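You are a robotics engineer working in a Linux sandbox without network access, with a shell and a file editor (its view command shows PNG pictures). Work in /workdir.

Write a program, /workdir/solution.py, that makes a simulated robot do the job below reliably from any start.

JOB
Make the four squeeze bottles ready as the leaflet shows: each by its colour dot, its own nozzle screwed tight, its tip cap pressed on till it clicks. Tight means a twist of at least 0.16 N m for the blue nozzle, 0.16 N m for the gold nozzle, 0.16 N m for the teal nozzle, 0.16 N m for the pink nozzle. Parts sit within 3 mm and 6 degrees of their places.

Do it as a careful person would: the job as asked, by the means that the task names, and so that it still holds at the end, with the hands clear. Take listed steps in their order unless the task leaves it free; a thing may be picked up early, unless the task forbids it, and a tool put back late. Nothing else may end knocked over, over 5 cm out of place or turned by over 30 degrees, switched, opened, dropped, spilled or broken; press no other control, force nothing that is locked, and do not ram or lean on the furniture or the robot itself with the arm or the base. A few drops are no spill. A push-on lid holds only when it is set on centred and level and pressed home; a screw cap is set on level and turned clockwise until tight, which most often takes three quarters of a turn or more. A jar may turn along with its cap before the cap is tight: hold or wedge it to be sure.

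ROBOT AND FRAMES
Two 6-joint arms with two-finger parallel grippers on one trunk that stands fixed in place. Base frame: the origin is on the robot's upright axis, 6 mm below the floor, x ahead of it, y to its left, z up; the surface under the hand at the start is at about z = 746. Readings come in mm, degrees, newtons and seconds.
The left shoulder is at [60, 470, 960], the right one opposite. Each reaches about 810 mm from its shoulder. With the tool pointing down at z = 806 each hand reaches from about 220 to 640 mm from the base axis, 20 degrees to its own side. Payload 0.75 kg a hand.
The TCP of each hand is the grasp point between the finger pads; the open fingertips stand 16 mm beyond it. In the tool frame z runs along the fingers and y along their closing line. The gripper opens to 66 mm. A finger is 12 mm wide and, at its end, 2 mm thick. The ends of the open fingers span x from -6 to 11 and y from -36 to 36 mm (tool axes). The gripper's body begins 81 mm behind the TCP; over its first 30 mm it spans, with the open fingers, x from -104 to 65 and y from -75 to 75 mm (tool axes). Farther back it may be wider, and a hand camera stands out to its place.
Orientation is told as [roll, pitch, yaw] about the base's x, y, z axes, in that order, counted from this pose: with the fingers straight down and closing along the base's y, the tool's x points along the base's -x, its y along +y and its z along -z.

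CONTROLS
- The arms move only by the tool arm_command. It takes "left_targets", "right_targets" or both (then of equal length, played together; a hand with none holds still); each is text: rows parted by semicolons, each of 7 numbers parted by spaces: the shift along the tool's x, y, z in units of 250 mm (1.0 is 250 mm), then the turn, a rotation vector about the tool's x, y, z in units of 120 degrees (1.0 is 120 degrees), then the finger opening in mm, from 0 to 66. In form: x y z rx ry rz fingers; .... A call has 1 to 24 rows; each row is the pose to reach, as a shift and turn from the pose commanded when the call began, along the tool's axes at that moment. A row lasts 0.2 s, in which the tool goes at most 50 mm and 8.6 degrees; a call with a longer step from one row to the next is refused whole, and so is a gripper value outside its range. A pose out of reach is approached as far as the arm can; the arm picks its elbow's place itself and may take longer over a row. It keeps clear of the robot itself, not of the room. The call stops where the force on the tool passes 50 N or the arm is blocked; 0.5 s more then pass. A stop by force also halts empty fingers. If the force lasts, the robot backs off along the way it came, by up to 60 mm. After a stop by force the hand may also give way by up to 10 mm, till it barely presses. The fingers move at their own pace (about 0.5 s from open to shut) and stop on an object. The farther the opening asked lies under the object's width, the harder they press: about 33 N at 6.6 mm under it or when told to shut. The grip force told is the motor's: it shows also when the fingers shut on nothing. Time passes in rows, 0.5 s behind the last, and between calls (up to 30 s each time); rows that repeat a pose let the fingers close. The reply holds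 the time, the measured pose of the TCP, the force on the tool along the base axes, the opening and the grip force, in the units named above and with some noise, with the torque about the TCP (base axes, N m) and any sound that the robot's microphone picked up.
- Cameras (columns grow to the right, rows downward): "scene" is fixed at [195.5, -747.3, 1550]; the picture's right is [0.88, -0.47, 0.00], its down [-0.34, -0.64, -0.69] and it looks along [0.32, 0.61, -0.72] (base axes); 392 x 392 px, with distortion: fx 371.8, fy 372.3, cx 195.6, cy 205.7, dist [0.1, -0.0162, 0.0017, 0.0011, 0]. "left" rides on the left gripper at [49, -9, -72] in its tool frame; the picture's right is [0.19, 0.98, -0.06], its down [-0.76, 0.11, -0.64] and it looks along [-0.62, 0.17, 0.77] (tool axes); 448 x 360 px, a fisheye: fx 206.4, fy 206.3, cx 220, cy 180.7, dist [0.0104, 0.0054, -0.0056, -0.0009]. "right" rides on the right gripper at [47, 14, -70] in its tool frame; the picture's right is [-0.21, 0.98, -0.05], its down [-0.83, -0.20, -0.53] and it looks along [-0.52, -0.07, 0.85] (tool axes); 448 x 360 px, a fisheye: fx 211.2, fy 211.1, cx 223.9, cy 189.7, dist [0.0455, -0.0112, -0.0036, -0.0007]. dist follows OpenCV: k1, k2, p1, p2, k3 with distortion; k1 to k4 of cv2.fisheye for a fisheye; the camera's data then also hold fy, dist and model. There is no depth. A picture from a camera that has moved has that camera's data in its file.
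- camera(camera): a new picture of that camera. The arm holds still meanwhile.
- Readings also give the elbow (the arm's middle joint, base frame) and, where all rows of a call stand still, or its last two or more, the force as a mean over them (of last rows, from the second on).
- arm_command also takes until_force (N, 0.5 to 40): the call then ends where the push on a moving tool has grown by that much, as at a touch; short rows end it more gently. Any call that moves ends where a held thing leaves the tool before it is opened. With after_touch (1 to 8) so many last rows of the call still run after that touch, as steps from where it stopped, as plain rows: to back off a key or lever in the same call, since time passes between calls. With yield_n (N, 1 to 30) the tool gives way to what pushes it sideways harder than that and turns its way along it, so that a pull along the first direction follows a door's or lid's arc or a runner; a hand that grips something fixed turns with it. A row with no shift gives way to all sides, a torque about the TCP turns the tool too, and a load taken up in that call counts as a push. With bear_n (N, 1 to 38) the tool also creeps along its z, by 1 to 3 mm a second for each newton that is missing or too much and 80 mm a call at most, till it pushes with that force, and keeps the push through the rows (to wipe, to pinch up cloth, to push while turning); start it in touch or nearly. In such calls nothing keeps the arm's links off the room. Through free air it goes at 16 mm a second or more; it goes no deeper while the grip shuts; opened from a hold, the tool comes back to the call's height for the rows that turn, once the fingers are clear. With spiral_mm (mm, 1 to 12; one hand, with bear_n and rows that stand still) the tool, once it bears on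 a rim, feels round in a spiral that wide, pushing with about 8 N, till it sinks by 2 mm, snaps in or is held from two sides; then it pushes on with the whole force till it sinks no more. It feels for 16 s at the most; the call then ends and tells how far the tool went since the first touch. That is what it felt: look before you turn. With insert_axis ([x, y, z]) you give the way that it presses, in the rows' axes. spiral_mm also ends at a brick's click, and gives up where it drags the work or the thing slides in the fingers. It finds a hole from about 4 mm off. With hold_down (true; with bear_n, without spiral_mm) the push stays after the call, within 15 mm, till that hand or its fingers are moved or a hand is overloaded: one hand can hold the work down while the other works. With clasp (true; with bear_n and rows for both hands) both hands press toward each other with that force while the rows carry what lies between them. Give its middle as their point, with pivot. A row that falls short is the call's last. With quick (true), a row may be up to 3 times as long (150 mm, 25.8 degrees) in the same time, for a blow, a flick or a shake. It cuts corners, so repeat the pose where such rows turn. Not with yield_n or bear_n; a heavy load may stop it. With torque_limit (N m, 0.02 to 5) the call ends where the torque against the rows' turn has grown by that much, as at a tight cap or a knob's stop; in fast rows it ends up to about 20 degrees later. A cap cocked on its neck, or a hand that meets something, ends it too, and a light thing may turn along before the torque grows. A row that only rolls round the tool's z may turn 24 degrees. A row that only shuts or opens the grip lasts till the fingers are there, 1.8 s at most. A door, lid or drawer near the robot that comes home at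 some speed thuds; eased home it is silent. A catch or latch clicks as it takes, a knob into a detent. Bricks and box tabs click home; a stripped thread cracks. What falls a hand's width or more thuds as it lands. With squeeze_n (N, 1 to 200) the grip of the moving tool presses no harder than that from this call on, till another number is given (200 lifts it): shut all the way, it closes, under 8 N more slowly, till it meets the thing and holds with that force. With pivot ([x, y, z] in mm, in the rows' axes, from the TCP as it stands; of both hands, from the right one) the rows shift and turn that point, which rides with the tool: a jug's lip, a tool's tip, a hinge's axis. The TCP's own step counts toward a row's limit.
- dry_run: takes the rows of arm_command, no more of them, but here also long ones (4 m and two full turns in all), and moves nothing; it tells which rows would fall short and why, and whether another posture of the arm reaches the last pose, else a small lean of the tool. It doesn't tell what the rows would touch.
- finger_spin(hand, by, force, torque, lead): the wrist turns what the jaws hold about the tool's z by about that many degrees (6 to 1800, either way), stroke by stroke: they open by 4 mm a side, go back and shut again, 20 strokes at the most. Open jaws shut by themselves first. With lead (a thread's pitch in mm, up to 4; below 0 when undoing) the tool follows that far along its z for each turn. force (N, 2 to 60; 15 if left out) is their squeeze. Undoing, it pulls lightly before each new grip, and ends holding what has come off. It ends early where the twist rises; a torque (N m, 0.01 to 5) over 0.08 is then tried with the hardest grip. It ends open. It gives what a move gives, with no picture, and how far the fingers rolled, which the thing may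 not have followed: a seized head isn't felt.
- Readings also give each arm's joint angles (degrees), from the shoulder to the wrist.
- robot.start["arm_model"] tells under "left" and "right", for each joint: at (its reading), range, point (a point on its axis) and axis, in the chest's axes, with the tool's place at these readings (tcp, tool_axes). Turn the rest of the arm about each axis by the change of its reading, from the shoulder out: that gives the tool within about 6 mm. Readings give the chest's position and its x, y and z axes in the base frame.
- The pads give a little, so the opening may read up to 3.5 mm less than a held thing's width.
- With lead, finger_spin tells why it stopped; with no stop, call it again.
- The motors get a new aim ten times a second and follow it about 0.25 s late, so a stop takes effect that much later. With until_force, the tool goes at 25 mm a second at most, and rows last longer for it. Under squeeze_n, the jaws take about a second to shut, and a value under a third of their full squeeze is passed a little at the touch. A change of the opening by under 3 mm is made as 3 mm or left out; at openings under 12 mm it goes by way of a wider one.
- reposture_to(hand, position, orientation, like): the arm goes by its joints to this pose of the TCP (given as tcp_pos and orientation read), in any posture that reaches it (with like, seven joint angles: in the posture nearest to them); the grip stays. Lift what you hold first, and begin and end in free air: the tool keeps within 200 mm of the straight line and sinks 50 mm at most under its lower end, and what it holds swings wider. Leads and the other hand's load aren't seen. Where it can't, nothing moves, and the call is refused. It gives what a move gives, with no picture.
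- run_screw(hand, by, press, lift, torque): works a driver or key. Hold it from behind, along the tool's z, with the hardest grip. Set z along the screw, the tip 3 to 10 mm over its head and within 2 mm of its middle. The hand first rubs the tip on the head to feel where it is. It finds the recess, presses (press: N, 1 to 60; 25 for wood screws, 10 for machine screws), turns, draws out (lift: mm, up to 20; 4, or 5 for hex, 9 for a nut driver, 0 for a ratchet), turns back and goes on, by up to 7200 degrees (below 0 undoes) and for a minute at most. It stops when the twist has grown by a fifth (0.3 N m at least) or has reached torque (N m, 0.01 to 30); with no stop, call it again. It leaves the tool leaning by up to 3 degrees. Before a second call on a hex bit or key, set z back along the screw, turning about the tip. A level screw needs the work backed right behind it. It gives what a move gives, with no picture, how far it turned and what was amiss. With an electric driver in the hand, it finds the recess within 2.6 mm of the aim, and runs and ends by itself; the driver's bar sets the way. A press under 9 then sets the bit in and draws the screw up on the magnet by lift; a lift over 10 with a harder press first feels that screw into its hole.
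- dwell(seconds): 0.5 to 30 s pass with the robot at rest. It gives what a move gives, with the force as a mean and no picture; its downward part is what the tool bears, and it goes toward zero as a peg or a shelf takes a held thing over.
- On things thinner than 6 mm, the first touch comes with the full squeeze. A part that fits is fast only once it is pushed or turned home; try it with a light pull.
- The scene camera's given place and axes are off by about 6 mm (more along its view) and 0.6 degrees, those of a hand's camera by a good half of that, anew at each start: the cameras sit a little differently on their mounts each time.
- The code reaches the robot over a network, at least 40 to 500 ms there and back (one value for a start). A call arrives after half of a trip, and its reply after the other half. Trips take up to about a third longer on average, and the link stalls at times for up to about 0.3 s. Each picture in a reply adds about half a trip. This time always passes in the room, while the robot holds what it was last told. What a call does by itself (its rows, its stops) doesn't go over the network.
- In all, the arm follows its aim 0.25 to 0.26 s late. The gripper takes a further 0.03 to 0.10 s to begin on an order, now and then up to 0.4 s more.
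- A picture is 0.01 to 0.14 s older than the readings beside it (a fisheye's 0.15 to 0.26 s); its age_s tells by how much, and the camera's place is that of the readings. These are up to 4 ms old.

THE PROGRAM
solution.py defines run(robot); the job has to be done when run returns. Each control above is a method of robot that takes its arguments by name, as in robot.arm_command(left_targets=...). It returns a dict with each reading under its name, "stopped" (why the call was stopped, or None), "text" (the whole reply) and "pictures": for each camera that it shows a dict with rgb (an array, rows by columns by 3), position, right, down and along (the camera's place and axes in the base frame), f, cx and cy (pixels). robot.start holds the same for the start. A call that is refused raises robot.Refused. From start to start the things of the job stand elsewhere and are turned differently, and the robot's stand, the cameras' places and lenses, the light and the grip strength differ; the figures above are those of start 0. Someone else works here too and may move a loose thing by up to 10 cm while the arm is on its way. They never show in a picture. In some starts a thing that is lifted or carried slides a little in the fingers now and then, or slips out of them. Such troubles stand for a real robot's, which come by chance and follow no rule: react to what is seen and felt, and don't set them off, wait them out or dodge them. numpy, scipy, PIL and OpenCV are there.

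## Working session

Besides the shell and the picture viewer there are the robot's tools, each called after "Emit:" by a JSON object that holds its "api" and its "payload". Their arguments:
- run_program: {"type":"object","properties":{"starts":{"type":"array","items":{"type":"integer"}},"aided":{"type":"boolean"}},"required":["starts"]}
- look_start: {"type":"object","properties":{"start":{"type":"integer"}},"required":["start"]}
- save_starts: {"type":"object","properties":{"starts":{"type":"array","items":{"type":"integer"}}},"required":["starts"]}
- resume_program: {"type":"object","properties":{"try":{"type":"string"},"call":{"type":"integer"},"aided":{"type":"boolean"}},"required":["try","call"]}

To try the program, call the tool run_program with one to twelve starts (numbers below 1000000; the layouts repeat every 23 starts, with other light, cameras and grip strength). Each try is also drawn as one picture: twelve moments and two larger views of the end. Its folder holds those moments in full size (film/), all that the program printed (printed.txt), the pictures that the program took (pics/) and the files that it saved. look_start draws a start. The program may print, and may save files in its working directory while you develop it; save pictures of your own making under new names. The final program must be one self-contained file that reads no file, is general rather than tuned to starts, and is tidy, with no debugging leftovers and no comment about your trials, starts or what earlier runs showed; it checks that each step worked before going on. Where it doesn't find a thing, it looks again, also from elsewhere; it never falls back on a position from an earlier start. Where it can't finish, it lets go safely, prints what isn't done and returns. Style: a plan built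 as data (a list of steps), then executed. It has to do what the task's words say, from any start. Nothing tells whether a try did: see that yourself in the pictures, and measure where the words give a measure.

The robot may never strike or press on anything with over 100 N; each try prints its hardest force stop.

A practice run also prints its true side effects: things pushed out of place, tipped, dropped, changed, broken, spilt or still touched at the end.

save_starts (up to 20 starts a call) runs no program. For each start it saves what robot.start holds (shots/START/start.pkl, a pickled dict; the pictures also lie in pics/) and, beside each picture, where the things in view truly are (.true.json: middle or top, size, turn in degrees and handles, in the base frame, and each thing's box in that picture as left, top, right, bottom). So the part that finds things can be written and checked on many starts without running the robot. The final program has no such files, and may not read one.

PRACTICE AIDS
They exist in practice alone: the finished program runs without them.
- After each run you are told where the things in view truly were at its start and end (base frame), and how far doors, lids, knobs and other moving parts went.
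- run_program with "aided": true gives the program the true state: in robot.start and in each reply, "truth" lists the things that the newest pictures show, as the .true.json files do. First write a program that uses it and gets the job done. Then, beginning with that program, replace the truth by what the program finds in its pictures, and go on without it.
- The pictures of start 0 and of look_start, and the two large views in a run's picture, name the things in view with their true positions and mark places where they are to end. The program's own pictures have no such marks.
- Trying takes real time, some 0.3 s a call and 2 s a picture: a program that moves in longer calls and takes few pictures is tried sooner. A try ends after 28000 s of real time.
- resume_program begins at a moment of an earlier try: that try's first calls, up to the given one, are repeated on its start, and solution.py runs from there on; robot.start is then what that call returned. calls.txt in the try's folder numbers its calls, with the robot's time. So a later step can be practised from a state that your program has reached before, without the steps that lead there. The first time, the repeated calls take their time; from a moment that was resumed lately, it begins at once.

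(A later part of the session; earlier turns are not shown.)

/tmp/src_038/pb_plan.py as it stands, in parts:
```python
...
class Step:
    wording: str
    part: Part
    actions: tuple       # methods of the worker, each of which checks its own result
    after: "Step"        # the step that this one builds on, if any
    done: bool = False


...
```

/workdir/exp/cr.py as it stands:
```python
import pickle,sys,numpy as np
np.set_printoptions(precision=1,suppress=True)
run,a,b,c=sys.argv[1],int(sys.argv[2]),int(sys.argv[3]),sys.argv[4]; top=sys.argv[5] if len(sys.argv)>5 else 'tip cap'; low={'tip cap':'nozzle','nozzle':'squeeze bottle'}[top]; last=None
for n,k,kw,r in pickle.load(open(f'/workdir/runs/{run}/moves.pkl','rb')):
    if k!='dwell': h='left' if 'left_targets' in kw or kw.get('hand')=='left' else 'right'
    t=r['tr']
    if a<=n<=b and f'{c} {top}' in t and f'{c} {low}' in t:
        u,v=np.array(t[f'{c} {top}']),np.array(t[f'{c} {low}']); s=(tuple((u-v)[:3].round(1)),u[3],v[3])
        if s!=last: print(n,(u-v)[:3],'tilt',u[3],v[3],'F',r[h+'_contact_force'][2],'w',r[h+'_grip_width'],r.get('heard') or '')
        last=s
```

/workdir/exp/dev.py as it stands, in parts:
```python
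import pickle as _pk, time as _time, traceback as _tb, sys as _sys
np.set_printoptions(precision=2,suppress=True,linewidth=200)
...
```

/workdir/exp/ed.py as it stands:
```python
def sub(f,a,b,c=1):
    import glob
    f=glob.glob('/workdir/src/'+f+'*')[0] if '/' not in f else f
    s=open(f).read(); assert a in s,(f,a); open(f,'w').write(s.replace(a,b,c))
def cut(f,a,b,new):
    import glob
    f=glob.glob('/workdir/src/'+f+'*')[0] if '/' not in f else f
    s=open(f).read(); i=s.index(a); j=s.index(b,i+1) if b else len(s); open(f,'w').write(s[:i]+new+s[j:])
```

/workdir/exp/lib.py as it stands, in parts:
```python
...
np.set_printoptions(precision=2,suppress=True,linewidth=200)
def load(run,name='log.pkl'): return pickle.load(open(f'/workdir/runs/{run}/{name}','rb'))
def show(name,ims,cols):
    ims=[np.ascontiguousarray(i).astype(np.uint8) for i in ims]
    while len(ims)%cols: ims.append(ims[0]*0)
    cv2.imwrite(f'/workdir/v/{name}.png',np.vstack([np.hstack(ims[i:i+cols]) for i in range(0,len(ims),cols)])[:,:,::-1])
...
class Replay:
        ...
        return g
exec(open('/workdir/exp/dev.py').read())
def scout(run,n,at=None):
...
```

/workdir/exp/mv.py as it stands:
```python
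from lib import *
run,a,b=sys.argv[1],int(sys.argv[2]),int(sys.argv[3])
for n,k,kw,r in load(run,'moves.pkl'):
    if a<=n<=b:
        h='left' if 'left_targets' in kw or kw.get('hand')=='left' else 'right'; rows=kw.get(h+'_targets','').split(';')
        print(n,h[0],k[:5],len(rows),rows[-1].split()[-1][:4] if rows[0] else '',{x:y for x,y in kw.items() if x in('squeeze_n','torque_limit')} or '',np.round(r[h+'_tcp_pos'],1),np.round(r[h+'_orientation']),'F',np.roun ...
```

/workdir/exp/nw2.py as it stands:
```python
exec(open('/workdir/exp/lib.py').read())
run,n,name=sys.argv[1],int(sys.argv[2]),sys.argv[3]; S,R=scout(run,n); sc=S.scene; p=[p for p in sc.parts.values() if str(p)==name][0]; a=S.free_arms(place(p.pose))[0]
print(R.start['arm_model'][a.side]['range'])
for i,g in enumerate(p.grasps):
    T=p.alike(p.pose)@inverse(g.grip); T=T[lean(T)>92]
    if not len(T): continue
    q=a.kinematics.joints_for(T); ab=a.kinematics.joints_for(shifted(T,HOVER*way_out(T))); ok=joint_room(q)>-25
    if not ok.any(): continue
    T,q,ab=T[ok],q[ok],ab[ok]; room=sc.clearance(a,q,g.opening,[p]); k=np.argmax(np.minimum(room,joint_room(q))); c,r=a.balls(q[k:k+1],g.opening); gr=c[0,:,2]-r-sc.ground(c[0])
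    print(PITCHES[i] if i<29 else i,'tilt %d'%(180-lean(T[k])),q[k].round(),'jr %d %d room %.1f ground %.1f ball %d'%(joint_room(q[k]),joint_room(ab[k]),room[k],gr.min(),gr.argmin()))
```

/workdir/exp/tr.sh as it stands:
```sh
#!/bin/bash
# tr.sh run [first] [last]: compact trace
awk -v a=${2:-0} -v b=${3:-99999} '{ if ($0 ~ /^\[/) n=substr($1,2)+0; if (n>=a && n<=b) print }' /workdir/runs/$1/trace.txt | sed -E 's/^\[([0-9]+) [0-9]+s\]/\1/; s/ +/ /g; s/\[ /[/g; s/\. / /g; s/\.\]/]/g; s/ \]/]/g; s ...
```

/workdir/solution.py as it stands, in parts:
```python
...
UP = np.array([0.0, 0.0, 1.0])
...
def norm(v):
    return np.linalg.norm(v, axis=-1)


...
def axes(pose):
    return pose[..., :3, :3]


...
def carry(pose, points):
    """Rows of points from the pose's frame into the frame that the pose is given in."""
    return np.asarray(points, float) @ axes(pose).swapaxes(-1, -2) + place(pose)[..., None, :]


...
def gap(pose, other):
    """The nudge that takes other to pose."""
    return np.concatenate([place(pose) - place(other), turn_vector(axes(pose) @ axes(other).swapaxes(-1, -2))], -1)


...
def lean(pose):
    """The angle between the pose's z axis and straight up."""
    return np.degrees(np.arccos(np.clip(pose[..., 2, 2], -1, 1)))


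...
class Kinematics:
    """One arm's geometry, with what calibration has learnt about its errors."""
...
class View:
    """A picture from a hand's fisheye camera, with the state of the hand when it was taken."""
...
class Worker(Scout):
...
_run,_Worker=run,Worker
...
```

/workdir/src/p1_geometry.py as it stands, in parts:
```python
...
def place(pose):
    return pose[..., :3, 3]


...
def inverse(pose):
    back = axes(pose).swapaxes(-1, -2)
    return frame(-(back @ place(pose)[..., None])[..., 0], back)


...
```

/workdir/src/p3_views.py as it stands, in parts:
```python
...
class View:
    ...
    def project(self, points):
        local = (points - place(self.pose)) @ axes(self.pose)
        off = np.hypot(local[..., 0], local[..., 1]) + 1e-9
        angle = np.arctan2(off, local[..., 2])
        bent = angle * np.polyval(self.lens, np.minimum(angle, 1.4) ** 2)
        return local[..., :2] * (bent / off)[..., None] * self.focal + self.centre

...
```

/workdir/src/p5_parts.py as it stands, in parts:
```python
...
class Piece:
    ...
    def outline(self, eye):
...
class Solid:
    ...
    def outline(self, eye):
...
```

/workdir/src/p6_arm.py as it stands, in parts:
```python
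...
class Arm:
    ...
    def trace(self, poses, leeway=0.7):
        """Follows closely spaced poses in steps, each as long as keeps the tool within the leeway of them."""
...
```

```bash
cd /workdir && python3 exp/cr.py 043_start18 1155 1185 teal nozzle; python3 exp/mv.py 043_start18 1164 1172; cat exp/pf.py | head -30; cd exp; python3 pf.py 043_start18 1155,1169,1171-1181 0 2; python3 nw2.py 043_start22 1384 "teal nozzle" | tail -14
```

```text
1156 [ 0.  0. 79.] tilt 0.0 0.0 F 3.4 w 28.1 
1157 [ 0.  1. 77.] tilt 0.0 0.0 F 3.0 w 28.1 
1158 [ 0.  0. 73.] tilt 0.0 0.0 F 2.6 w 28.1 
1159 [ 0.  0. 72.] tilt 0.0 0.0 F 2.6 w 28.1 
1160 [ 0.  0. 70.] tilt 0.0 0.0 F 3.6 w 28.1 
1162 [ 0.  0. 67.] tilt 0.0 0.0 F 4.3 w 28.1 
1164 [ 0.  0. 65.] tilt 0.0 0.0 F 3.6 w 28.1 
1166 [ 0. -1. 64.] tilt 0.0 0.0 F -1.9 w 28.1 
1167 [-7. -5. 62.] tilt 24.0 0.0 F -1.4 w 33.1 
1164 r repos 1   [ 442.9 -113.4  863.4] [ -2. -61.  -0.] F [-4. -4.  4.] M [-0.08, -0.06, -0.17] w 28.1 14.2  
1165 r dwell 1   [ 442.9 -113.4  863.4] [ -2. -61.  -0.] F [-3. -4.  3.] M [-0.09, -0.04, -0.17] w 28.1 14.4  
1166 r repos 1   [ 442.6 -114.3  863. ] [ -2. -60.  -0.] F [ 1. -1. -2.] M [0.06, 0.07, 0.14] w 28.1 14.6  
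1167 r arm_c 2 33.1 {'squeeze_n': 200} [ 442.4 -114.4  862.8] [ -3. -60.   0.] F [ 0. -1. -1.] M [0.04, 0.08, 0.14] w 33.1 0.1  
1168 r arm_c 2 43.1 {'squeeze_n': 200} [ 442.4 -114.4  862.8] [ -3. -60.   0.] F [-0. -2. -2.] M [0.07, 0.09, 0.12] w 43.2 0.0  
1170 r repos 1   [ 442.  -114.9  906.8] [ -3. -60.   0.] F [ 0. -2. -6.] M [0.11, 0.11, 0.28] w 43.2 0.1  
1171 r dwell 1   [ 441.6 -115.2  906.7] [ -3. -60.   0.] F [ 0. -0. -7.] M [0.13, 0.09, 0.26] w 43.2 0.0  
1172 r repos 1   [ 441.6 -115.   906.9] [ -2. -60.  -0.] F [ 2.  2. -0.] M [0.04, 0.08, 0.0] w 43.2 0.1  
from lib import *
# pf.py run n1,n2,.. [crop] [cols]: pictures with the fits drawn (red: before, green: after)
run=sys.argv[1]; L={r['n']:(t,r) for t,r in load(run)[1:]}; F=load(run,'fits.pkl'); ims=[]; crop=int(sys.argv[3]) if len(sys.argv)>3 else 0
ns=[]
for w in sys.argv[2].split(','): a,b=(w.split('-')*2)[:2] if '-' in w else (w,w); ns+=[n for n in L if int(a)<=n<=int(b)]
for n in ns:
    tag,r=L[n]; h=list(r['pictures'])[0]; im=np.asarray(r['pictures'][h]['rgb'],np.uint8); P=[(who,a,b) for m,who,vs in F for a,b,k in vs if k==n]; P=list({who:(who,a,b) for who,a,b in P[::-1]}.values())
    c=np.array([224,180]); w=360
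    if crop:
        Q=[b for who,a,b in P if who!='fit_holder' and len(b)]; w=crop
        if Q: c=np.vstack(Q).mean(0)
    k=330/w; o=c-w/2; im=cv2.warpAffine(im,np.array([[k,0,-o[0]*k],[0,k,-o[1]*k]]),(330,330),flags=cv2.INTER_CUBIC)
    for who,a,b in P:
        for x,y in (b-o)*k: cv2.circle(im,(int(round(x)),int(round(y))),1,(0,255,0) if who!='fit_stack' else (255,0,0),-1)
    cv2.putText(im,f"{n} {h[0]} {tag}",(2,12),0,.45,(255,255,0),1); ims.append(im)
show('a',ims,min(len(ims),int(sys.argv[4]) if len(sys.argv)>4 else 4))
31 tilt 43 [25. 74. 29. 31. 42. 27.] jr -6 4 room -6.1 ground -6.1 ball 7
32 tilt 41 [29. 70. 37.  5. 34. 47.] jr -1 6 room -5.4 ground -5.4 ball 7
33 tilt 43 [ 34.  70.  37. -25.  35.  69.] jr -2 5 room -4.2 ground -4.2 ball 7
34 tilt 56 [ 35.  66.  53. -68.  19. 120.] jr 1 5 room -10.5 ground -5.7 ball 7
35 tilt 64 [ 37.  69.  53. -95.  28. 148.] jr 0 8 room -17.0 ground -13.7 ball 202
36 tilt 69 [ 42.  81.  30. -82.  48. 105.] jr -13 -5 room -26.0 ground -26.0 ball 202
37 tilt 82 [  41.   80.   42. -112.   48.  172.] jr -12 -11 room -44.3 ground -44.3 ball 202
39 tilt 85 [  41.   81.   43. -118.   49.   17.] jr -13 -2 room -65.3 ground -65.3 ball 185
40 tilt 77 [  39.   73.   54. -123.   38.   13.] jr -5 3 room -54.0 ground -54.0 ball 212
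41 tilt 71 [  36.   68.   60. -133.   27.   21.] jr 0 7 room -36.7 ground -36.7 ball 212
42 tilt 50 [ 38.  74.  33. -48.  41. -96.] jr -6 1 room -11.8 ground -11.8 ball 212
43 tilt 43 [  34.   70.   38.  -25.   34. -110.] jr -2 6 room -4.1 ground -4.1 ball 89
44 tilt 41 [  30.   69.   38.    5.   33. -133.] jr -1 7 room -5.3 ground -5.3 ball 89
45 tilt 43 [  25.   73.   32.   31.   41. -154.] jr -5 4 room -6.1 ground -6.1 ball 89
```

View /workdir/v/a.png

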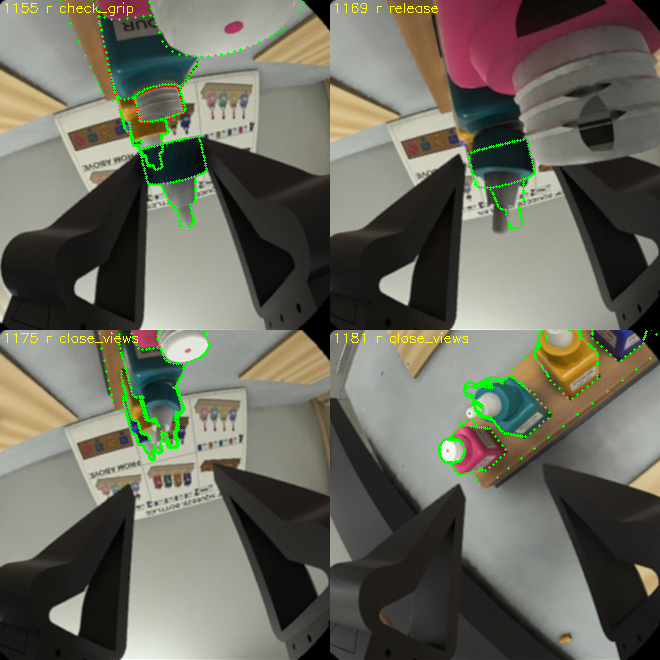

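```bash
cd /workdir && cat > exp/rl.py <<'EOF'
import pickle,glob,re,sys,numpy as np
for d in sorted(glob.glob(f'/workdir/runs/{sys.argv[1]}*')):
    M={n:(k,kw,r) for n,k,kw,r in pickle.load(open(d+'/moves.pkl','rb'))}; name=''; out=[]
    for l in open(d+'/trace.txt'):
        m=re.match(r'\[(\d+) \d+s\] +(\w+) (.*)',l)
        if not m: continue
        if m[2]=='mount': name=m[3]
        if m[2]=='lower': lo=int(m[1]); hl=float(m[3].split()[1])
        if m[2]=='press' and 'nozzle' in name:
            c=name.split()[0]; n=int(m[1])
            def rel(n):
                t=M[n][2]['tr']; return int(t[c+' nozzle'][2]-t[c+' squeeze bottle'][2]) if c+' nozzle' in t and c+' squeeze bottle' in t else 0
            out.append('%.1f p%d %d>%d>%d'%(hl,(n-lo)//2,rel(lo),rel(n),rel(n+2)))
    print(d[-7:],' | '.join(out))
EOF
python3 exp/rl.py 043; exp/tr.sh 043_start1 | grep -B32 -A3 -m1 "Setback" | cut -c1-130 | grep -v "fit check_grip"
```

```text
_start0 
_start1 -1.9 p0 58>58>58 | -0.1 p0 59>59>58 | 0.1 p0 60>60>58
start12 -0.4 p0 61>61>60 | 0.7 p0 60>60>60 | 0.4 p0 61>61>60 | 1.1 p0 61>61>60
start13 
start14 1.4 p0 62>62>62 | 0.3 p0 62>62>62 | -0.2 p0 62>62>62 | -0.3 p0 62>62>62
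start17 1.0 p0 64>63>62 | 0.5 p0 62>62>62 | 1.1 p0 63>63>62 | 0.7 p0 63>62>62
start18 1.4 p0 64>64>62 | -0.3 p0 64>63>62 | 0.9 p0 65>64>62 | -0.5 p0 61>61>62
start22 -0.1 p0 61>60>60 | 0.4 p0 61>61>60 | 0.4 p0 62>62>60
_start4 1.7 p3 63>63>63 | -0.6 p0 63>63>63 | -0.1 p0 63>63>63
_start7 0.4 p0 61>61>61 | 1.2 p0 60>60>61 | 0.2 p0 60>60>61 | 0.8 p0 60>60>61
_start8 -0.6 p0 61>61>61 | 0.3 p0 61>61>61 | -0.5 p0 61>61>61 | 0.8 p0 63>62>61
_start9 0.8 p0 62>63>63 | 0.0 p0 63>63>63 | 0.1 p0 62>62>63 | -0.3 p0 65>65>63
1320 check_grip -> ('[5 3 3] l0/5', ([-2.1, 1 , 13.8]))
1320 fit fit_stack q0.32/101 [0.6 -0.3 0.6]
1320 fit fit_stack q0.51/101 [1.4 -0.2 1.7]
1320 fit fit_holder q0.50/398 [0.2 -0.1 1.4 0.3 0.4 0]
1320 fit fit_stack q0.51/101 [1.3 -0.1 1.7]
1326 lower -> 9.22 [0.7 0 9.2 0.1 -0.2 -0.2]
1329 check_grip -> ('[5 3 3] l0/4', ([-2 , 1.1, 13.8]))
1329 fit fit_stack q0.31/101 [0.4 0.7 1]
1329 fit fit_stack q0.46/102 [1.1 0.2 1.8]
1329 fit fit_holder q0.49/406 [-0.2 0.3 1.2 0.3 0.3 -0.2]
1329 fit fit_stack q0.46/102 [1.2 0 1.8]
1335 lower -> 8.96 [0.2 -0.2 9 -0.1 -0.1 -0.1]
1338 check_grip -> ('[5 2 2] l0/4', ([-2 , 1 , 13.8]))
1338 fit fit_stack q0.37/100 [0.7 -0.2 0.8]
1338 fit fit_stack q0.51/101 [1.2 -0.2 1.6]
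1338 fit fit_holder q0.49/411 [0 -0.1 1.2 0.3 0.3 0]
1338 fit fit_stack q0.50/101 [1.2 -0.1 1.6]
1344 lower -> 9.08 [0.9 -0.3 9.1 0 -0.2 -0.1]
1347 check_grip -> ('[5 3 3] l0/4', ([-2 , 1.1, 13.8]))
1347 fit fit_stack q0.28/101 [0.4 0.3 0.7]
1347 fit fit_stack q0.48/101 [1.2 0.1 1.8]
1347 fit fit_holder q0.49/393 [0 0.3 1.3 0.3 0.3 -0.1]
1347 fit fit_stack q0.48/101 [1.3 -0.2 1.8]
1353 lower -> 8.93 [0.9 -0.7 8.9 -0.2 -0.3 -0.1]
1356 check_grip -> ('[5 3 2] l0/4', ([-1.9, 1.2, 13.8]))
1356 fit fit_stack q0.29/101 [0.5 0.2 1]
1356 fit fit_stack q0.42/101 [0.5 -0.8 0.2]
Setback: the teal nozzle does not go in
1356 recover
1359 check_grip -> ('[5 2 3] l0/4', ([-1.9, 1.3, 13.7]))
```

```bash
cd /workdir && exp/tr.sh 043_start1 1130 1215 | cut -c1-130; python3 exp/cr.py 043_start1 1180 1260 teal nozzle | awk 'NR%3==0' | head -20
```

```text
1134 fit check_grip q0.80/43 [-0.2 -0.1 -0.1 0.2 -0.1 -0.1]
1134 check_grip -> ('[0 -2 0] l90/89', ([1.4, 0.2, 7.1]))
1142 lower -> 0.503 [-0.2 0.6 0.5 0.1 0.2 0.2]
1146 fit release q0.40/61 [1.5 -2.5 4 6.3 -2.9 6.3]
1146 fit release q0.08/73 [2.9 -2.3 2.3 0.2 -0.2 -0.9]
1146 fit release q0.52/61 [-3.9 -0.1 3.3 0.9 -1.2 -5.7]
1163 inspect -> [-1 -1 0] l114/114
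1163 pick_up L teal nozzle pitch70/w27 [318 260 768] t44
1168 fit reach_over q0.88/104 [0.5 0.5 0 -0.2 0 0.2]
1173 close_on -> w-1.2 [0.4 -0.6 -0.7 0 -0.1 -0.1]
1177 fit check_grip q0.70/74 [0 -0.1 0 0.1 0 -0.1]
1177 check_grip -> ('[0 -2 1] l114/114', ([3.1, 0 , 8.4]))
1177 set_in_place L [526 131 856] t69
1185 fit check_grip q0.47/75 [0 0.1 -0.2 0.1 -0.2 0]
1185 check_grip -> ('[6 3 3] l5/1', ([-2.3, 1 , 14]))
1185 fit fit_holder q0.48/409 [0.8 1 1.2 0.2 0.2 -0.8]
1185 fit fit_stack q0.43/101 [0.8 0.1 1.4]
1191 lower -> 9.91 [1 -0.3 9.9 -0.1 -0.4 0]
1194 fit check_grip q0.68/76 [0 0 0 0.1 0 0]
1194 check_grip -> ('[5 2 3] l0/5', ([-2.3, 1 , 14]))
1194 fit fit_stack q0.27/102 [0.3 0.6 0.9]
1194 fit fit_stack q0.54/101 [1 0.2 1.5]
1194 fit fit_holder q0.47/421 [-0.9 -0.4 1.6 0.3 0.3 0.4]
1194 fit fit_stack q0.51/101 [1.1 0.3 1.7]
1200 lower -> 9.72 [1.1 -0.2 9.7 0.2 -0.1 -0.3]
1203 fit check_grip q0.66/76 [0 0 0 0.1 0.1 0]
1203 check_grip -> ('[6 2 3] l0/6', ([-2.3, 1 , 14]))
1203 fit fit_stack q0.28/102 [0.4 0.1 0.7]
1203 fit fit_stack q0.52/101 [1 0.3 1.7]
1203 fit fit_holder q0.47/416 [0.4 0.1 1.6 0.2 0.2 -0.2]
1203 fit fit_stack q0.52/101 [0.9 0.4 1.7]
1209 lower -> 9.49 [0.6 -0.6 9.5 -0.2 -0.5 -0.1]
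1212 fit check_grip q0.69/76 [0 0.1 0 0.1 0 0]
1212 check_grip -> ('[5 2 3] l1/5', ([-2.3, 1.1, 14]))
1212 fit fit_stack q0.26/102 [0.3 0.3 0.9]
1212 fit fit_stack q0.39/101 [0.5 -0.1 0.7]
1212 fit fit_holder q0.48/436 [-0.3 -0.3 1 0.3 0.2 0.3]
1212 fit fit_stack q0.38/101 [0.4 0 0.6]
1183 [ 0.  1. 78.] tilt 1.0 0.0 F 3.7 w 26.5 
1188 [-3. -2. 67.] tilt 6.0 0.0 F 4.0 w 26.9 
1195 [-3. -2. 69.] tilt 6.0 0.0 F 3.0 w 26.9 
1200 [-2. -2. 67.] tilt 5.0 0.0 F 6.0 w 26.9 
1204 [-6. -2. 71.] tilt 6.0 0.0 F 2.7 w 26.9 
1208 [-6. -2. 67.] tilt 5.0 0.0 F 4.7 w 26.9 
1213 [-5.  0. 70.] tilt 6.0 0.0 F 3.2 w 26.9 
1217 [-3. -2. 67.] tilt 5.0 1.0 F 6.0 w 26.9 
1223 [-6. -4. 69.] tilt 6.0 0.0 F 2.3 w 26.9 
1226 [-5. -5. 67.] tilt 5.0 1.0 F 5.8 w 26.9 
1231 [-5. -1. 70.] tilt 5.0 0.0 F 3.0 w 26.9 
1235 [-5. -1. 67.] tilt 5.0 1.0 F 6.0 w 26.9 
1241 [-3. -4. 69.] tilt 5.0 0.0 F 2.6 w 26.9 
1246 [-3. -5. 80.] tilt 5.0 0.0 F -4.2 w 26.9 
1250 [-1. -2. 70.] tilt 5.0 0.0 F 3.0 w 26.9 
1258 [-8. -1. 70.] tilt 5.0 0.0 F -4.7 w 26.9 
```

```bash
cd /workdir && python3 - <<'EOF'
exec(open('/workdir/exp/ed.py').read())
sub('/workdir/exp/pf.py',"P=list({who:(who,a,b) for who,a,b in P[::-1]}.values())","P=list({who:(who,a,b) for who,a,b in P[::-1] if len(sys.argv)<6 or who in sys.argv[5]}.values())")
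EOF
cd exp; python3 pf.py 043_start1 1177,1185,1194 150 3 check_grip; sed -n 142,195p ../src/p3_views.py
```

```text
def find_edges(shape, pose, view, reach, free, offset):
    """Searches across the shape's outline; gives its points, the edges found, their normals and weights."""
    points, outward, along, kinds = shape.outline(carry(inverse(pose), [place(view.pose)])[0])
    pixels, outer, onward = view.project(carry(pose, np.stack([points, points + 0.1 * outward, points + 0.1 * along]))) + offset
    normals = unit((onward - pixels)[:, ::-1] * [1, -1])
    normals *= np.sign(np.sum(normals * (outer - pixels), 1))[:, None]
    steps = np.arange(-reach - 2.5, reach + 2.6, 0.5)
    lines = pixels[:, None] + steps[:, None] * normals[:, None]
    clear = sample(free, lines, cv2.INTER_NEAREST) > 0
    middle = len(steps) // 2
    in_sight = clear[:, middle - 2:middle + 3].all(1)
    slope, merit = shape.edge_signal(view, lines, kinds)
    best = 1 + (merit * slope * clear[:, 4:-4])[:, 1:-1].argmax(1)
    rows = np.arange(len(best))
    for _ in range(2):
        best = np.clip(best + np.stack([slope[rows, best + k] for k in (-1, 0, 1)]).argmax(0) - 1, 1, slope.shape[1] - 2)
    before, peak, after = (slope[rows, best + k] for k in (-1, 0, 1))
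    across = steps[best + 4] + 0.25 * np.clip((before - after) / np.minimum(before - 2 * peak + after, -1e-6), -2, 2)
    weight = np.clip(peak * merit[rows, best] / 6 - 0.4, 0, 1) * (peak >= np.maximum(before, after))
    return tuple(a[in_sight] for a in (points, pixels + across[:, None] * normals, normals, weight))


def fit_shape(shape, pose, views, spread, reaches=(4, 3, 2, 1.5), masks=None, expected=None):
    """Moves the shape onto its edges in the views.

    spread holds the directions (columns, as nudges) in which the pose may leave the expected one,
    each as long as is usual; six numbers stand for the base axes.
    """
    spread = np.diag(spread) if np.ndim(spread) == 1 else spread
    prior = np.linalg.inv(spread @ spread.T)
    expected = pose if expected is None else expected
    masks = masks or [view.free for view in views]
    trials = np.vstack([np.zeros(6), 0.01 * np.eye(6)])
    zooms = np.array([view.focal[0] / norm(place(pose) - place(view.pose)) for view in views])     # pixels per mm
    # Views never agree exactly, so each of several may be off by a little in the picture.
    offsets, slack = np.zeros((len(views), 2)), np.repeat(0.4 + 0.5 * zooms, 2) if len(views) > 1 else np.full(2, 1e-3)
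    prior = block_diag(prior, np.diag(slack ** -2))
    for reach in reaches:
        edges = [find_edges(shape, pose, view, reach, mask, offset) for view, mask, offset in zip(views, masks, offsets)]
        found = np.concatenate([weight for *_, weight in edges])
        by_offset = block_diag(*(normals for _, _, normals, _ in edges))
        for tolerance in (reach, reach / 2, reach / 3.5):
            poses = nudged(pose, trials)
            misses = np.hstack([np.sum((view.project(carry(poses, points)) + offset - pixels) * normals, -1)
                                for view, offset, (points, pixels, normals, _) in zip(views, offsets, edges)])
            slopes = np.vstack([(misses[1:] - misses[0]) / 0.01, by_offset.T])
            weight = found / (1 + (misses[0] / tolerance) ** 2) ** 2 / 0.4 ** 2
            information = slopes * weight @ slopes.T
            step = np.linalg.solve(information + prior, slopes * weight @ misses[0] + prior @ np.r_[gap(pose, expected), offsets.ravel()])
            pose, offsets = nudged(pose, -step[:6]), offsets - step[6:].reshape(-1, 2)
    leeway = np.repeat(np.hypot(0.75, 0.35 * zooms), [len(weight) for *_, weight in edges])
    return Fit(pose, information[:6, :6], np.sum(found * np.exp(-(misses[0] / leeway) ** 2)), len(found))
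```

View /workdir/v/a.png

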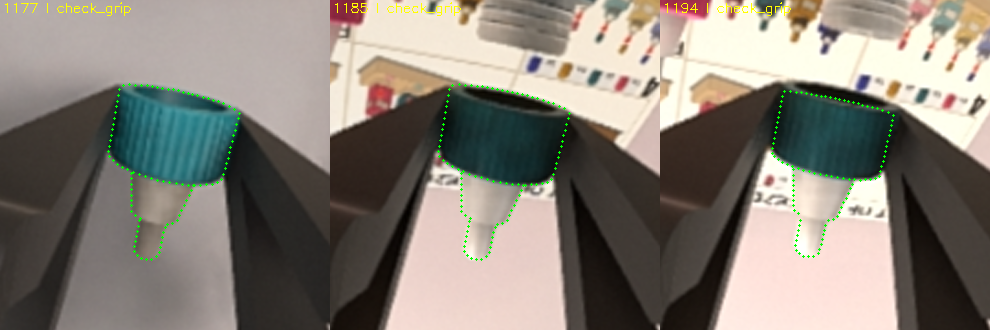

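```bash
cd /workdir && sed -n 30,119p src/p3_views.py
```

```text
def fill(mask, pixels, value=1):
    """Paints the convex hull of the pixels."""
    hull = cv2.convexHull(np.clip(pixels, -4000, 4000).astype(np.float32))
    cv2.fillConvexPoly(mask, np.round(hull * 16).astype(np.int32), value, shift=4)


class View:
    """A picture from a hand's fisheye camera, with the state of the hand when it was taken."""

    def __init__(self, picture, kinematics, joints, opening):
        self.kinematics, self.joints, self.opening = kinematics, joints, opening
        self.focal = np.array([picture["f"], picture["fy"]])
        self.centre = np.array([picture["cx"], picture["cy"]])
        self.lens = np.r_[np.asarray(picture["dist"], float)[::-1], 1]
        self.raw = np.asarray(picture["rgb"], np.uint8)
        self.rgb = cv2.GaussianBlur(self.raw.astype(np.float32), (0, 0), 0.7)
        self.locate()

    def locate(self):
        """Works out where the camera was, and which pixels the fingers and the lens leave free."""
        self.tool = self.kinematics.true_pose(self.joints)
        self.pose = self.tool @ self.kinematics.true_mount()
        hidden = np.zeros(self.raw.shape[:2], np.uint8)
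        for side in (-1, 1):
            rings = self.project(carry(self.tool, finger_rings(self.opening, side, FINGER_LEVELS)))
            for pair in zip(rings, rings[1:]):
                fill(hidden, np.vstack(pair))
        self.fingers = hidden
        rows, columns = np.indices(hidden.shape)
        off_axis = np.hypot(columns - self.centre[0], rows - self.centre[1])
        radii = off_axis.astype(int).ravel()
        lit = np.bincount(radii, self.rgb.max(2).ravel() > 25) / np.maximum(np.bincount(radii), 1)
        hidden = hidden | (off_axis > np.flatnonzero(lit > 0.2).max() - 2)
        self.free = 1 - cv2.dilate(hidden, np.ones((5, 5)), borderType=cv2.BORDER_CONSTANT, borderValue=1)

    @cached_property
    def tints(self):
        """For each colour, how strongly each pixel has it, whatever the light and the colour cast."""
        pixels = self.rgb[::4, ::4][self.free[::4, ::4] > 0]
        brightest = pixels.max(1)
        grey = pixels[(pixels.min(1) > 0.78 * brightest) & (brightest > 70) & (brightest < 245)]
        cast = np.median(grey / grey.mean(1, keepdims=True), 0) if len(grey) > 100 else 1
        r, g, b = cv2.split(self.rgb / np.float32(cast))
        top, low = np.maximum(np.maximum(r, g), b) + 12, np.minimum(np.minimum(r, g), b)
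        tints = {"blue": (b - np.maximum(r, g)) / top,
                 "teal": (np.minimum(g, 1.15 * b) - r) / top,
                 "pink": np.minimum(r - g, 3 * (b - g)) / top,
                 "gold": np.minimum(np.minimum(r, g) - b, 4 * g - 1.7 * r) / (g + 12),
                 "white": 0.5 * low / top + low / 300}
        return {name: np.maximum(tint, 0) for name, tint in tints.items()}

    def project(self, points):
        local = (points - place(self.pose)) @ axes(self.pose)
        off = np.hypot(local[..., 0], local[..., 1]) + 1e-9
        angle = np.arctan2(off, local[..., 2])
        bent = angle * np.polyval(self.lens, np.minimum(angle, 1.4) ** 2)
        return local[..., :2] * (bent / off)[..., None] * self.focal + self.centre

    def rays(self, pixels):
        flat = (np.asarray(pixels, float) - self.centre) / self.focal
        angle = bent = norm(flat)
        for _ in range(6):
            angle = bent / np.polyval(self.lens, np.minimum(angle, 1.4) ** 2)
        return np.concatenate([unit(flat) * np.sin(angle)[..., None], np.cos(angle)[..., None]], -1) @ axes(self.pose).T

    def on_level(self, pixels, height):
        """Where the pixels' rays meet a level plane; very far off for rays that do not."""
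        rays = self.rays(pixels)
        return place(self.pose) + rays * ((height - self.pose[2, 3]) / np.minimum(rays[..., 2], -1e-3))[..., None]

    def sees(self, points, mask=None):
        return sample(self.free if mask is None else mask, self.project(points), cv2.INTER_NEAREST) > 0

    def across(self, spot, shift, angle):
        """A spread for fits to this view alone, which hardly tells how far away the spot is."""
        ray = unit(spot - place(self.pose))
        spread = np.diag([shift] * 3 + [angle] * 3).astype(float)
        spread[:3, :3] -= (shift - 0.15) * np.outer(ray, ray)
        return spread

    def without(self, clouds):
        """The free pixels, less those that the hulls of the point clouds cover."""
        mask = self.free.copy()
        for points in clouds:
            ahead = unit(points - place(self.pose)) @ self.pose[:3, 2] > 0.1
            if ahead.sum() > 2:
                fill(mask, self.project(points[ahead]), 0)
        return mask
```

```bash
cd /workdir && ls runs/043_start1 | grep -v state | head; cat > exp/rp.py <<'EOF'
# rp.py run: replays a run with its own program, and saves the inputs of every check_grip and sight_seat
import sys,pickle,io,contextlib
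run=sys.argv[1]; src=open('/tmp/sol_%s.py'%run[:3]).read(); src=src[:src.index('import pickle as _pk')]; exec(src)
lib=open('/workdir/exp/lib.py').read(); exec(lib[lib.index('def load('):lib.index("exec(open('/workdir/exp/dev.py")]); _run=globals()['run']
R=Replay(sys.argv[1]); out=[]; cg=Worker.check_grip
def cg2(s,a):
    p,g=a.load,a.grip; v=cg(s,a); r=R.R[R.n][1]; T={t['name']:t for t in r['truth']}
    out.append(dict(n=R.n,who=sys._getframe(1).f_code.co_name,kind=type(p).__name__,colour=p.colour,scale=p.scale,before=g,after=a.grip,picture=a.picture,joints=a.joints,opening=a.opening,shoulder=a.kinematics.shoulder,mount=a.kinematics.camera_mount,errors=a.kinematics.errors,truth=T.get(str(p).replace('bottle','squeeze bottle')))); return v
Worker.check_grip=cg2
try:
    with contextlib.redirect_stdout(io.StringIO()): _run(R)
except End as e: print(sys.argv[1],'end',e,len(out))
pickle.dump(out,open(f'/tmp/cg_{sys.argv[1]}.pkl','wb'))
EOF
cp solution.py /tmp/sol_043.py; grep -c "TESTCLICK" /tmp/sol_043.py; cd exp; export OMP_NUM_THREADS=1 OPENBLAS_NUM_THREADS=1; time (for s in 0 1 4 7 8 9 12 14 17 18 22; do echo 043_start$s; done | timeout 560 xargs -P2 -n1 python3 rp.py)
```

```text
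calls.txt
film
film.png
fits.pkl
log.pkl
moves.pkl
pics
printed.txt
solution.py
trace.txt
2
043_start0 end (1064, 'reposture_to') 35
043_start1 end (2031, 'reposture_to') 45
043_start7 end (1706, 'reposture_to') 22
043_start4 end (2264, 'reposture_to') 30
043_start8 end (1664, 'reposture_to') 25
043_start9 end (2447, 'reposture_to') 26
043_start12 end (2236, 'reposture_to') 37
043_start14 end (2142, 'reposture_to') 48
043_start17 end (1853, 'reposture_to') 20
043_start18 end (2473, 'reposture_to') 22
043_start22 end (2063, 'reposture_to') 22
real	5m51.638s
user	10m44.043s
sys	0m4.082s
```

```bash
cd /workdir/exp && sed -i "s#open('/tmp/sol_%s.py'%run\[:3\])#open(f'/workdir/runs/{run}/solution.py')#" rp.py && cat > cg.py <<'EOF'
exec(open('/workdir/exp/lib.py').read())
def events(pat='*'):
    for f in sorted(glob.glob(f'/tmp/cg_{pat}.pkl')):
        prev=None
        for e in pickle.load(open(f,'rb')):
            K=Kinematics(e['shoulder'],e['mount']); K.errors=e['errors']; e['view']=View(e['picture'],K,e['joints'],e['opening']); e['part']=p=globals()[e['kind']](e['colour'],e['scale']); e['run']=f[8:-4]
            e['mid']=np.array([[0,0,(p.foot+p.top)/2]]); T=e['view'].tool
            if e['who']=='pick_up': first=e; e['gauge']=carry(T@e['before'],e['mid'])[0]-e['truth']['centre']
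            e['first']=first; e['slide']=(e['truth']['centre']+first['gauge']-carry(T@first['before'],e['mid'])[0])@axes(T); e['prev']=prev if e['who']!='pick_up' else e; prev=e
            yield e
if __name__=='__main__':
  for e in events():
    d=gap(e['after'],e['before']); s=e['slide']-e['prev']['slide']
    if norm(d[:3])>2 or norm(s)>4.5: print(e['run'][9:],e['n'],e['who'][:4],e['kind'][0],'seen',d[[0,1,2,4]].round(1),'true',s.round(1),'down',(-UP@axes(e['view'].tool)).round(1),'lean %d/%d'%(lean(e['view'].tool@e['after']),e['truth']['tilt']))
EOF
python3 cg.py
```

```text
0 639 feel B seen [-5.6  0.  -2.1 -7.5] true [-1.1  1.   0.4] down [-0.2 -0.   1. ] lean 7/1
1 272 feel B seen [ 0.1 -0.1  0.2  0.7] true [ 3.2 -3.3 -0.9] down [ 0.3 -0.   0.9] lean 0/1
1 600 feel N seen [ 0.1 -0.2  0.1 -0.8] true [ 3.1 -3.2  1.1] down [ 0.9 -0.   0.3] lean 0/1
1 1185 feel N seen [-5.4  1.   5.6 -5.3] true [-0.2 -1.1 -1.2] down [0.9 0.  0.3] lean 5/1
1 1391 put_ N seen [ 4.7 -1.1 -5.   3.8] true [-0.1  1.1 -1.1] down [-0.4 -0.   0.9] lean 93/93
1 1736 feel N seen [-0.   0.3 -0.2 -0.2] true [ 4.  -2.5  1. ] down [ 0.8 -0.   0.6] lean 0/1
12 1863 feel N seen [-3.1 -0.6  3.5 -3.4] true [-0.7  1.6 -0.1] down [ 0.9 -0.   0.3] lean 3/0
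14 432 feel B seen [2.5 0.4 2.8 4.4] true [-1.8 -0.4 -1. ] down [-0.8  0.   0.6] lean 4/0
17 617 feel B seen [5.3 0.5 7.6 0.4] true [ 7.8 -1.7  4.4] down [ 0.5 -0.   0.9] lean 0/1
17 682 feel B seen [2.9 0.5 5.6 0.4] true [ 2.8 -0.6  1.5] down [0.5 0.  0.9] lean 0/1
17 1620 feel N seen [-0.2 -0.  -0.4 -0.8] true [1.1 2.5 3.8] down [ 0.8 -0.   0.6] lean 0/1
22 541 feel N seen [-0.   0.1  0.1 -0.8] true [ 1.3 -2.  -3.9] down [ 0.9 -0.   0.4] lean 0/1
22 949 feel N seen [-0.   0.2  0.1  0.1] true [ 1.1 -5.3 -1.1] down [0.8 0.  0.7] lean 0/2
22 1529 pick N seen [-2.6  0.   2.6  1.5] true [0. 0. 0.] down [ 0.3 -0.2  0.9] lean 91/92
22 1588 pick N seen [ -8.8  -1.1   5.4 -11.5] true [0. 0. 0.] down [ 0.3 -0.2  0.9] lean 78/113
22 1594 put_ N seen [-0.   0.1 -0.  -0. ] true [-8.  -5.1  2.5] down [0.1 0.  1. ] lean 89/125
22 1643 put_ N seen [-3.5 -0.4  4.  -2. ] true [-2.7 -1.3  0.9] down [ 0.1 -0.   1. ] lean 88/90
4 270 feel B seen [ 0.1 -0.  -0.   0. ] true [ 1.3 -6.3 -1.6] down [-0.7 -0.   0.7] lean 0/2
4 338 feel B seen [-0.   0.   0.1  0.6] true [ 2.1  4.8 -1.5] down [0.7 0.  0.8] lean 0/1
4 409 feel B seen [ 0.1  0.3  4.1 -0. ] true [ 1.2  2.2 -0.8] down [0.3 0.  0.9] lean 0/1
4 480 feel B seen [ 0.3 -0.1  0.3  0.3] true [ 2.8  5.  -0. ] down [0. 0. 1.] lean 0/1
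4 554 pick N seen [-7.7 -0.2  0.5 16. ] true [0. 0. 0.] down [0.2 0.2 1. ] lean 105/112
4 560 put_ N seen [-0.  -0.  -0.1  0. ] true [-1.1 -5.6 -1.7] down [0.4 0.2 0.9] lean 89/97
4 625 feel N seen [-0.   0.2 -0.   0. ] true [-2.6 -4.6  0.2] down [-0.9  0.   0.5] lean 0/0
4 1084 put_ N seen [-0.1  0.  -0.   0. ] true [ 1.   3.  -4.2] down [-0. -0.  1.] lean 90/90
4 1136 feel N seen [ 0.1 -0.   0.1 -1. ] true [ 3.7  1.7 -2. ] down [ 0.9 -0.   0.4] lean 0/1
4 1478 put_ N seen [-0.6  0.2 -0.3 -0.7] true [-0.3 -3.4 -3. ] down [-0.6 -0.   0.8] lean 0/1
4 1564 feel N seen [ 0.   0.   0.  -0.1] true [4.5 0.9 0.5] down [0.5 0.  0.9] lean 0/1
7 268 put_ B seen [ 0.7 -0.2  0.6 -0. ] true [-1.5 -3.3  4.2] down [0. 0. 1.] lean 0/1
7 322 feel B seen [ 1.5  0.4  4.4 -0.7] true [-0.2  2.4  3.2] down [ 0.5 -0.   0.9] lean 1/3
7 611 feel B seen [ 1.3 -0.1 -0.  -0.6] true [1.9 4.4 1.2] down [0.9 0.  0.3] lean 0/0
8 262 pick B seen [0.4 1.1 3.3 0. ] true [0. 0. 0.] down [0.8 0.  0.6] lean 0/0
9 327 pick B seen [-0.2  0.3  4.1 -0.2] true [0. 0. 0.] down [ 0.6 -0.   0.8] lean 0/0
9 613 feel N seen [-2.5 -0.3  2.3 -3.1] true [ 1.5 -1.8  0.5] down [ 0.9 -0.   0.3] lean 3/1
9 1073 feel N seen [ 0.1  0.4  0.1 -0.9] true [ 4.9 -1.1  0.2] down [ 0.9 -0.   0.3] lean 0/0
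9 1987 pick N seen [-2.   0.5  4.5 -1. ] true [0. 0. 0.] down [0.8 0.2 0.6] lean 90/90
```

```bash
cd /workdir/exp && cat > cg2.py <<'EOF'
__name__='x'; exec(open('cg.py').read()); W=sys.argv[1].split(','); ims=[]
for e in events():
    if '%s@%d'%(e['run'][9:],e['n']) in W:
        v,p=e['view'],e['part']; px=lambda P:v.project(carry(P,p.shape.outline(carry(inverse(P),[place(v.pose)])[0])[0]))
        a,b=px(v.tool@e['before']),px(v.tool@e['after']); w=200; k=300/w; o=a.mean(0)-w/2
        im=cv2.warpAffine(v.raw,np.array([[k,0,-o[0]*k],[0,k,-o[1]*k]]),(300,300),flags=cv2.INTER_CUBIC)
        for q,c in((a,(0,255,0)),(b,(255,0,0))):
            for x,y in (q[::2]-o)*k: cv2.circle(im,(int(round(x)),int(round(y))),1,c,-1)
        cv2.putText(im,'%s@%d'%(e['run'][9:],e['n']),(2,12),0,.45,(255,255,0),1); ims.append(im)
show('a',ims,4)
EOF
python3 cg2.py 0@639,14@432,17@617,22@1588,4@409,4@554,9@327,12@1863
```

```text
Traceback (most recent call last):
  File "/workdir/exp/cg2.py", line 1, in <module>
    __name__='x'; exec(open('cg.py').read()); W=sys.argv[1].split(','); ims=[]
                  ~~~~^^^^^^^^^^^^^^^^^^^^^^
  File "<string>", line 1, in <module>
  File "<string>", line 2, in <module>
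  File "/workdir/src/pb_plan.py", line 8, in <module>
    @dataclass
     ^^^^^^^^^
AttributeError: 'NoneType' object has no attribute '__dict__'. Did you mean: '__dir__'?
```

View /workdir/v/a.png

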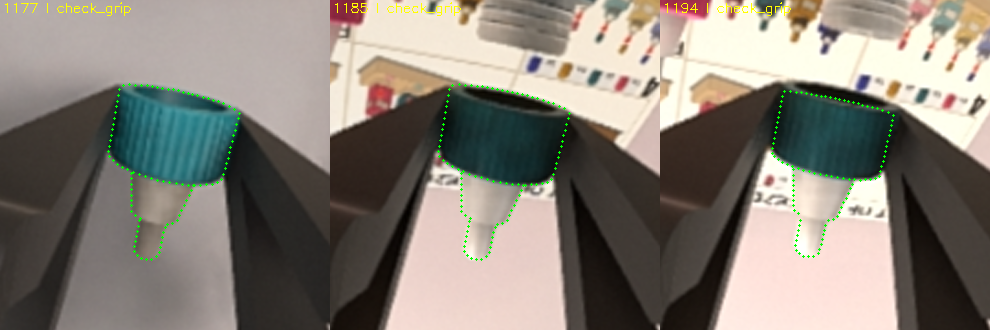

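```bash
cd /workdir/exp && sed -i 's/    after: "Step"        # the step/    after: object        # the step/' ../src/pb_plan.py && sed -i "s/^if __name__=='__main__':/if sys.argv[0].endswith('cg.py'):/" cg.py && sed -i "s/^__name__='x'; //" cg2.py && python3 cg2.py 0@639,14@432,17@617,22@1588,4@409,4@554,9@327,12@1863
```

```text
(no output)
```

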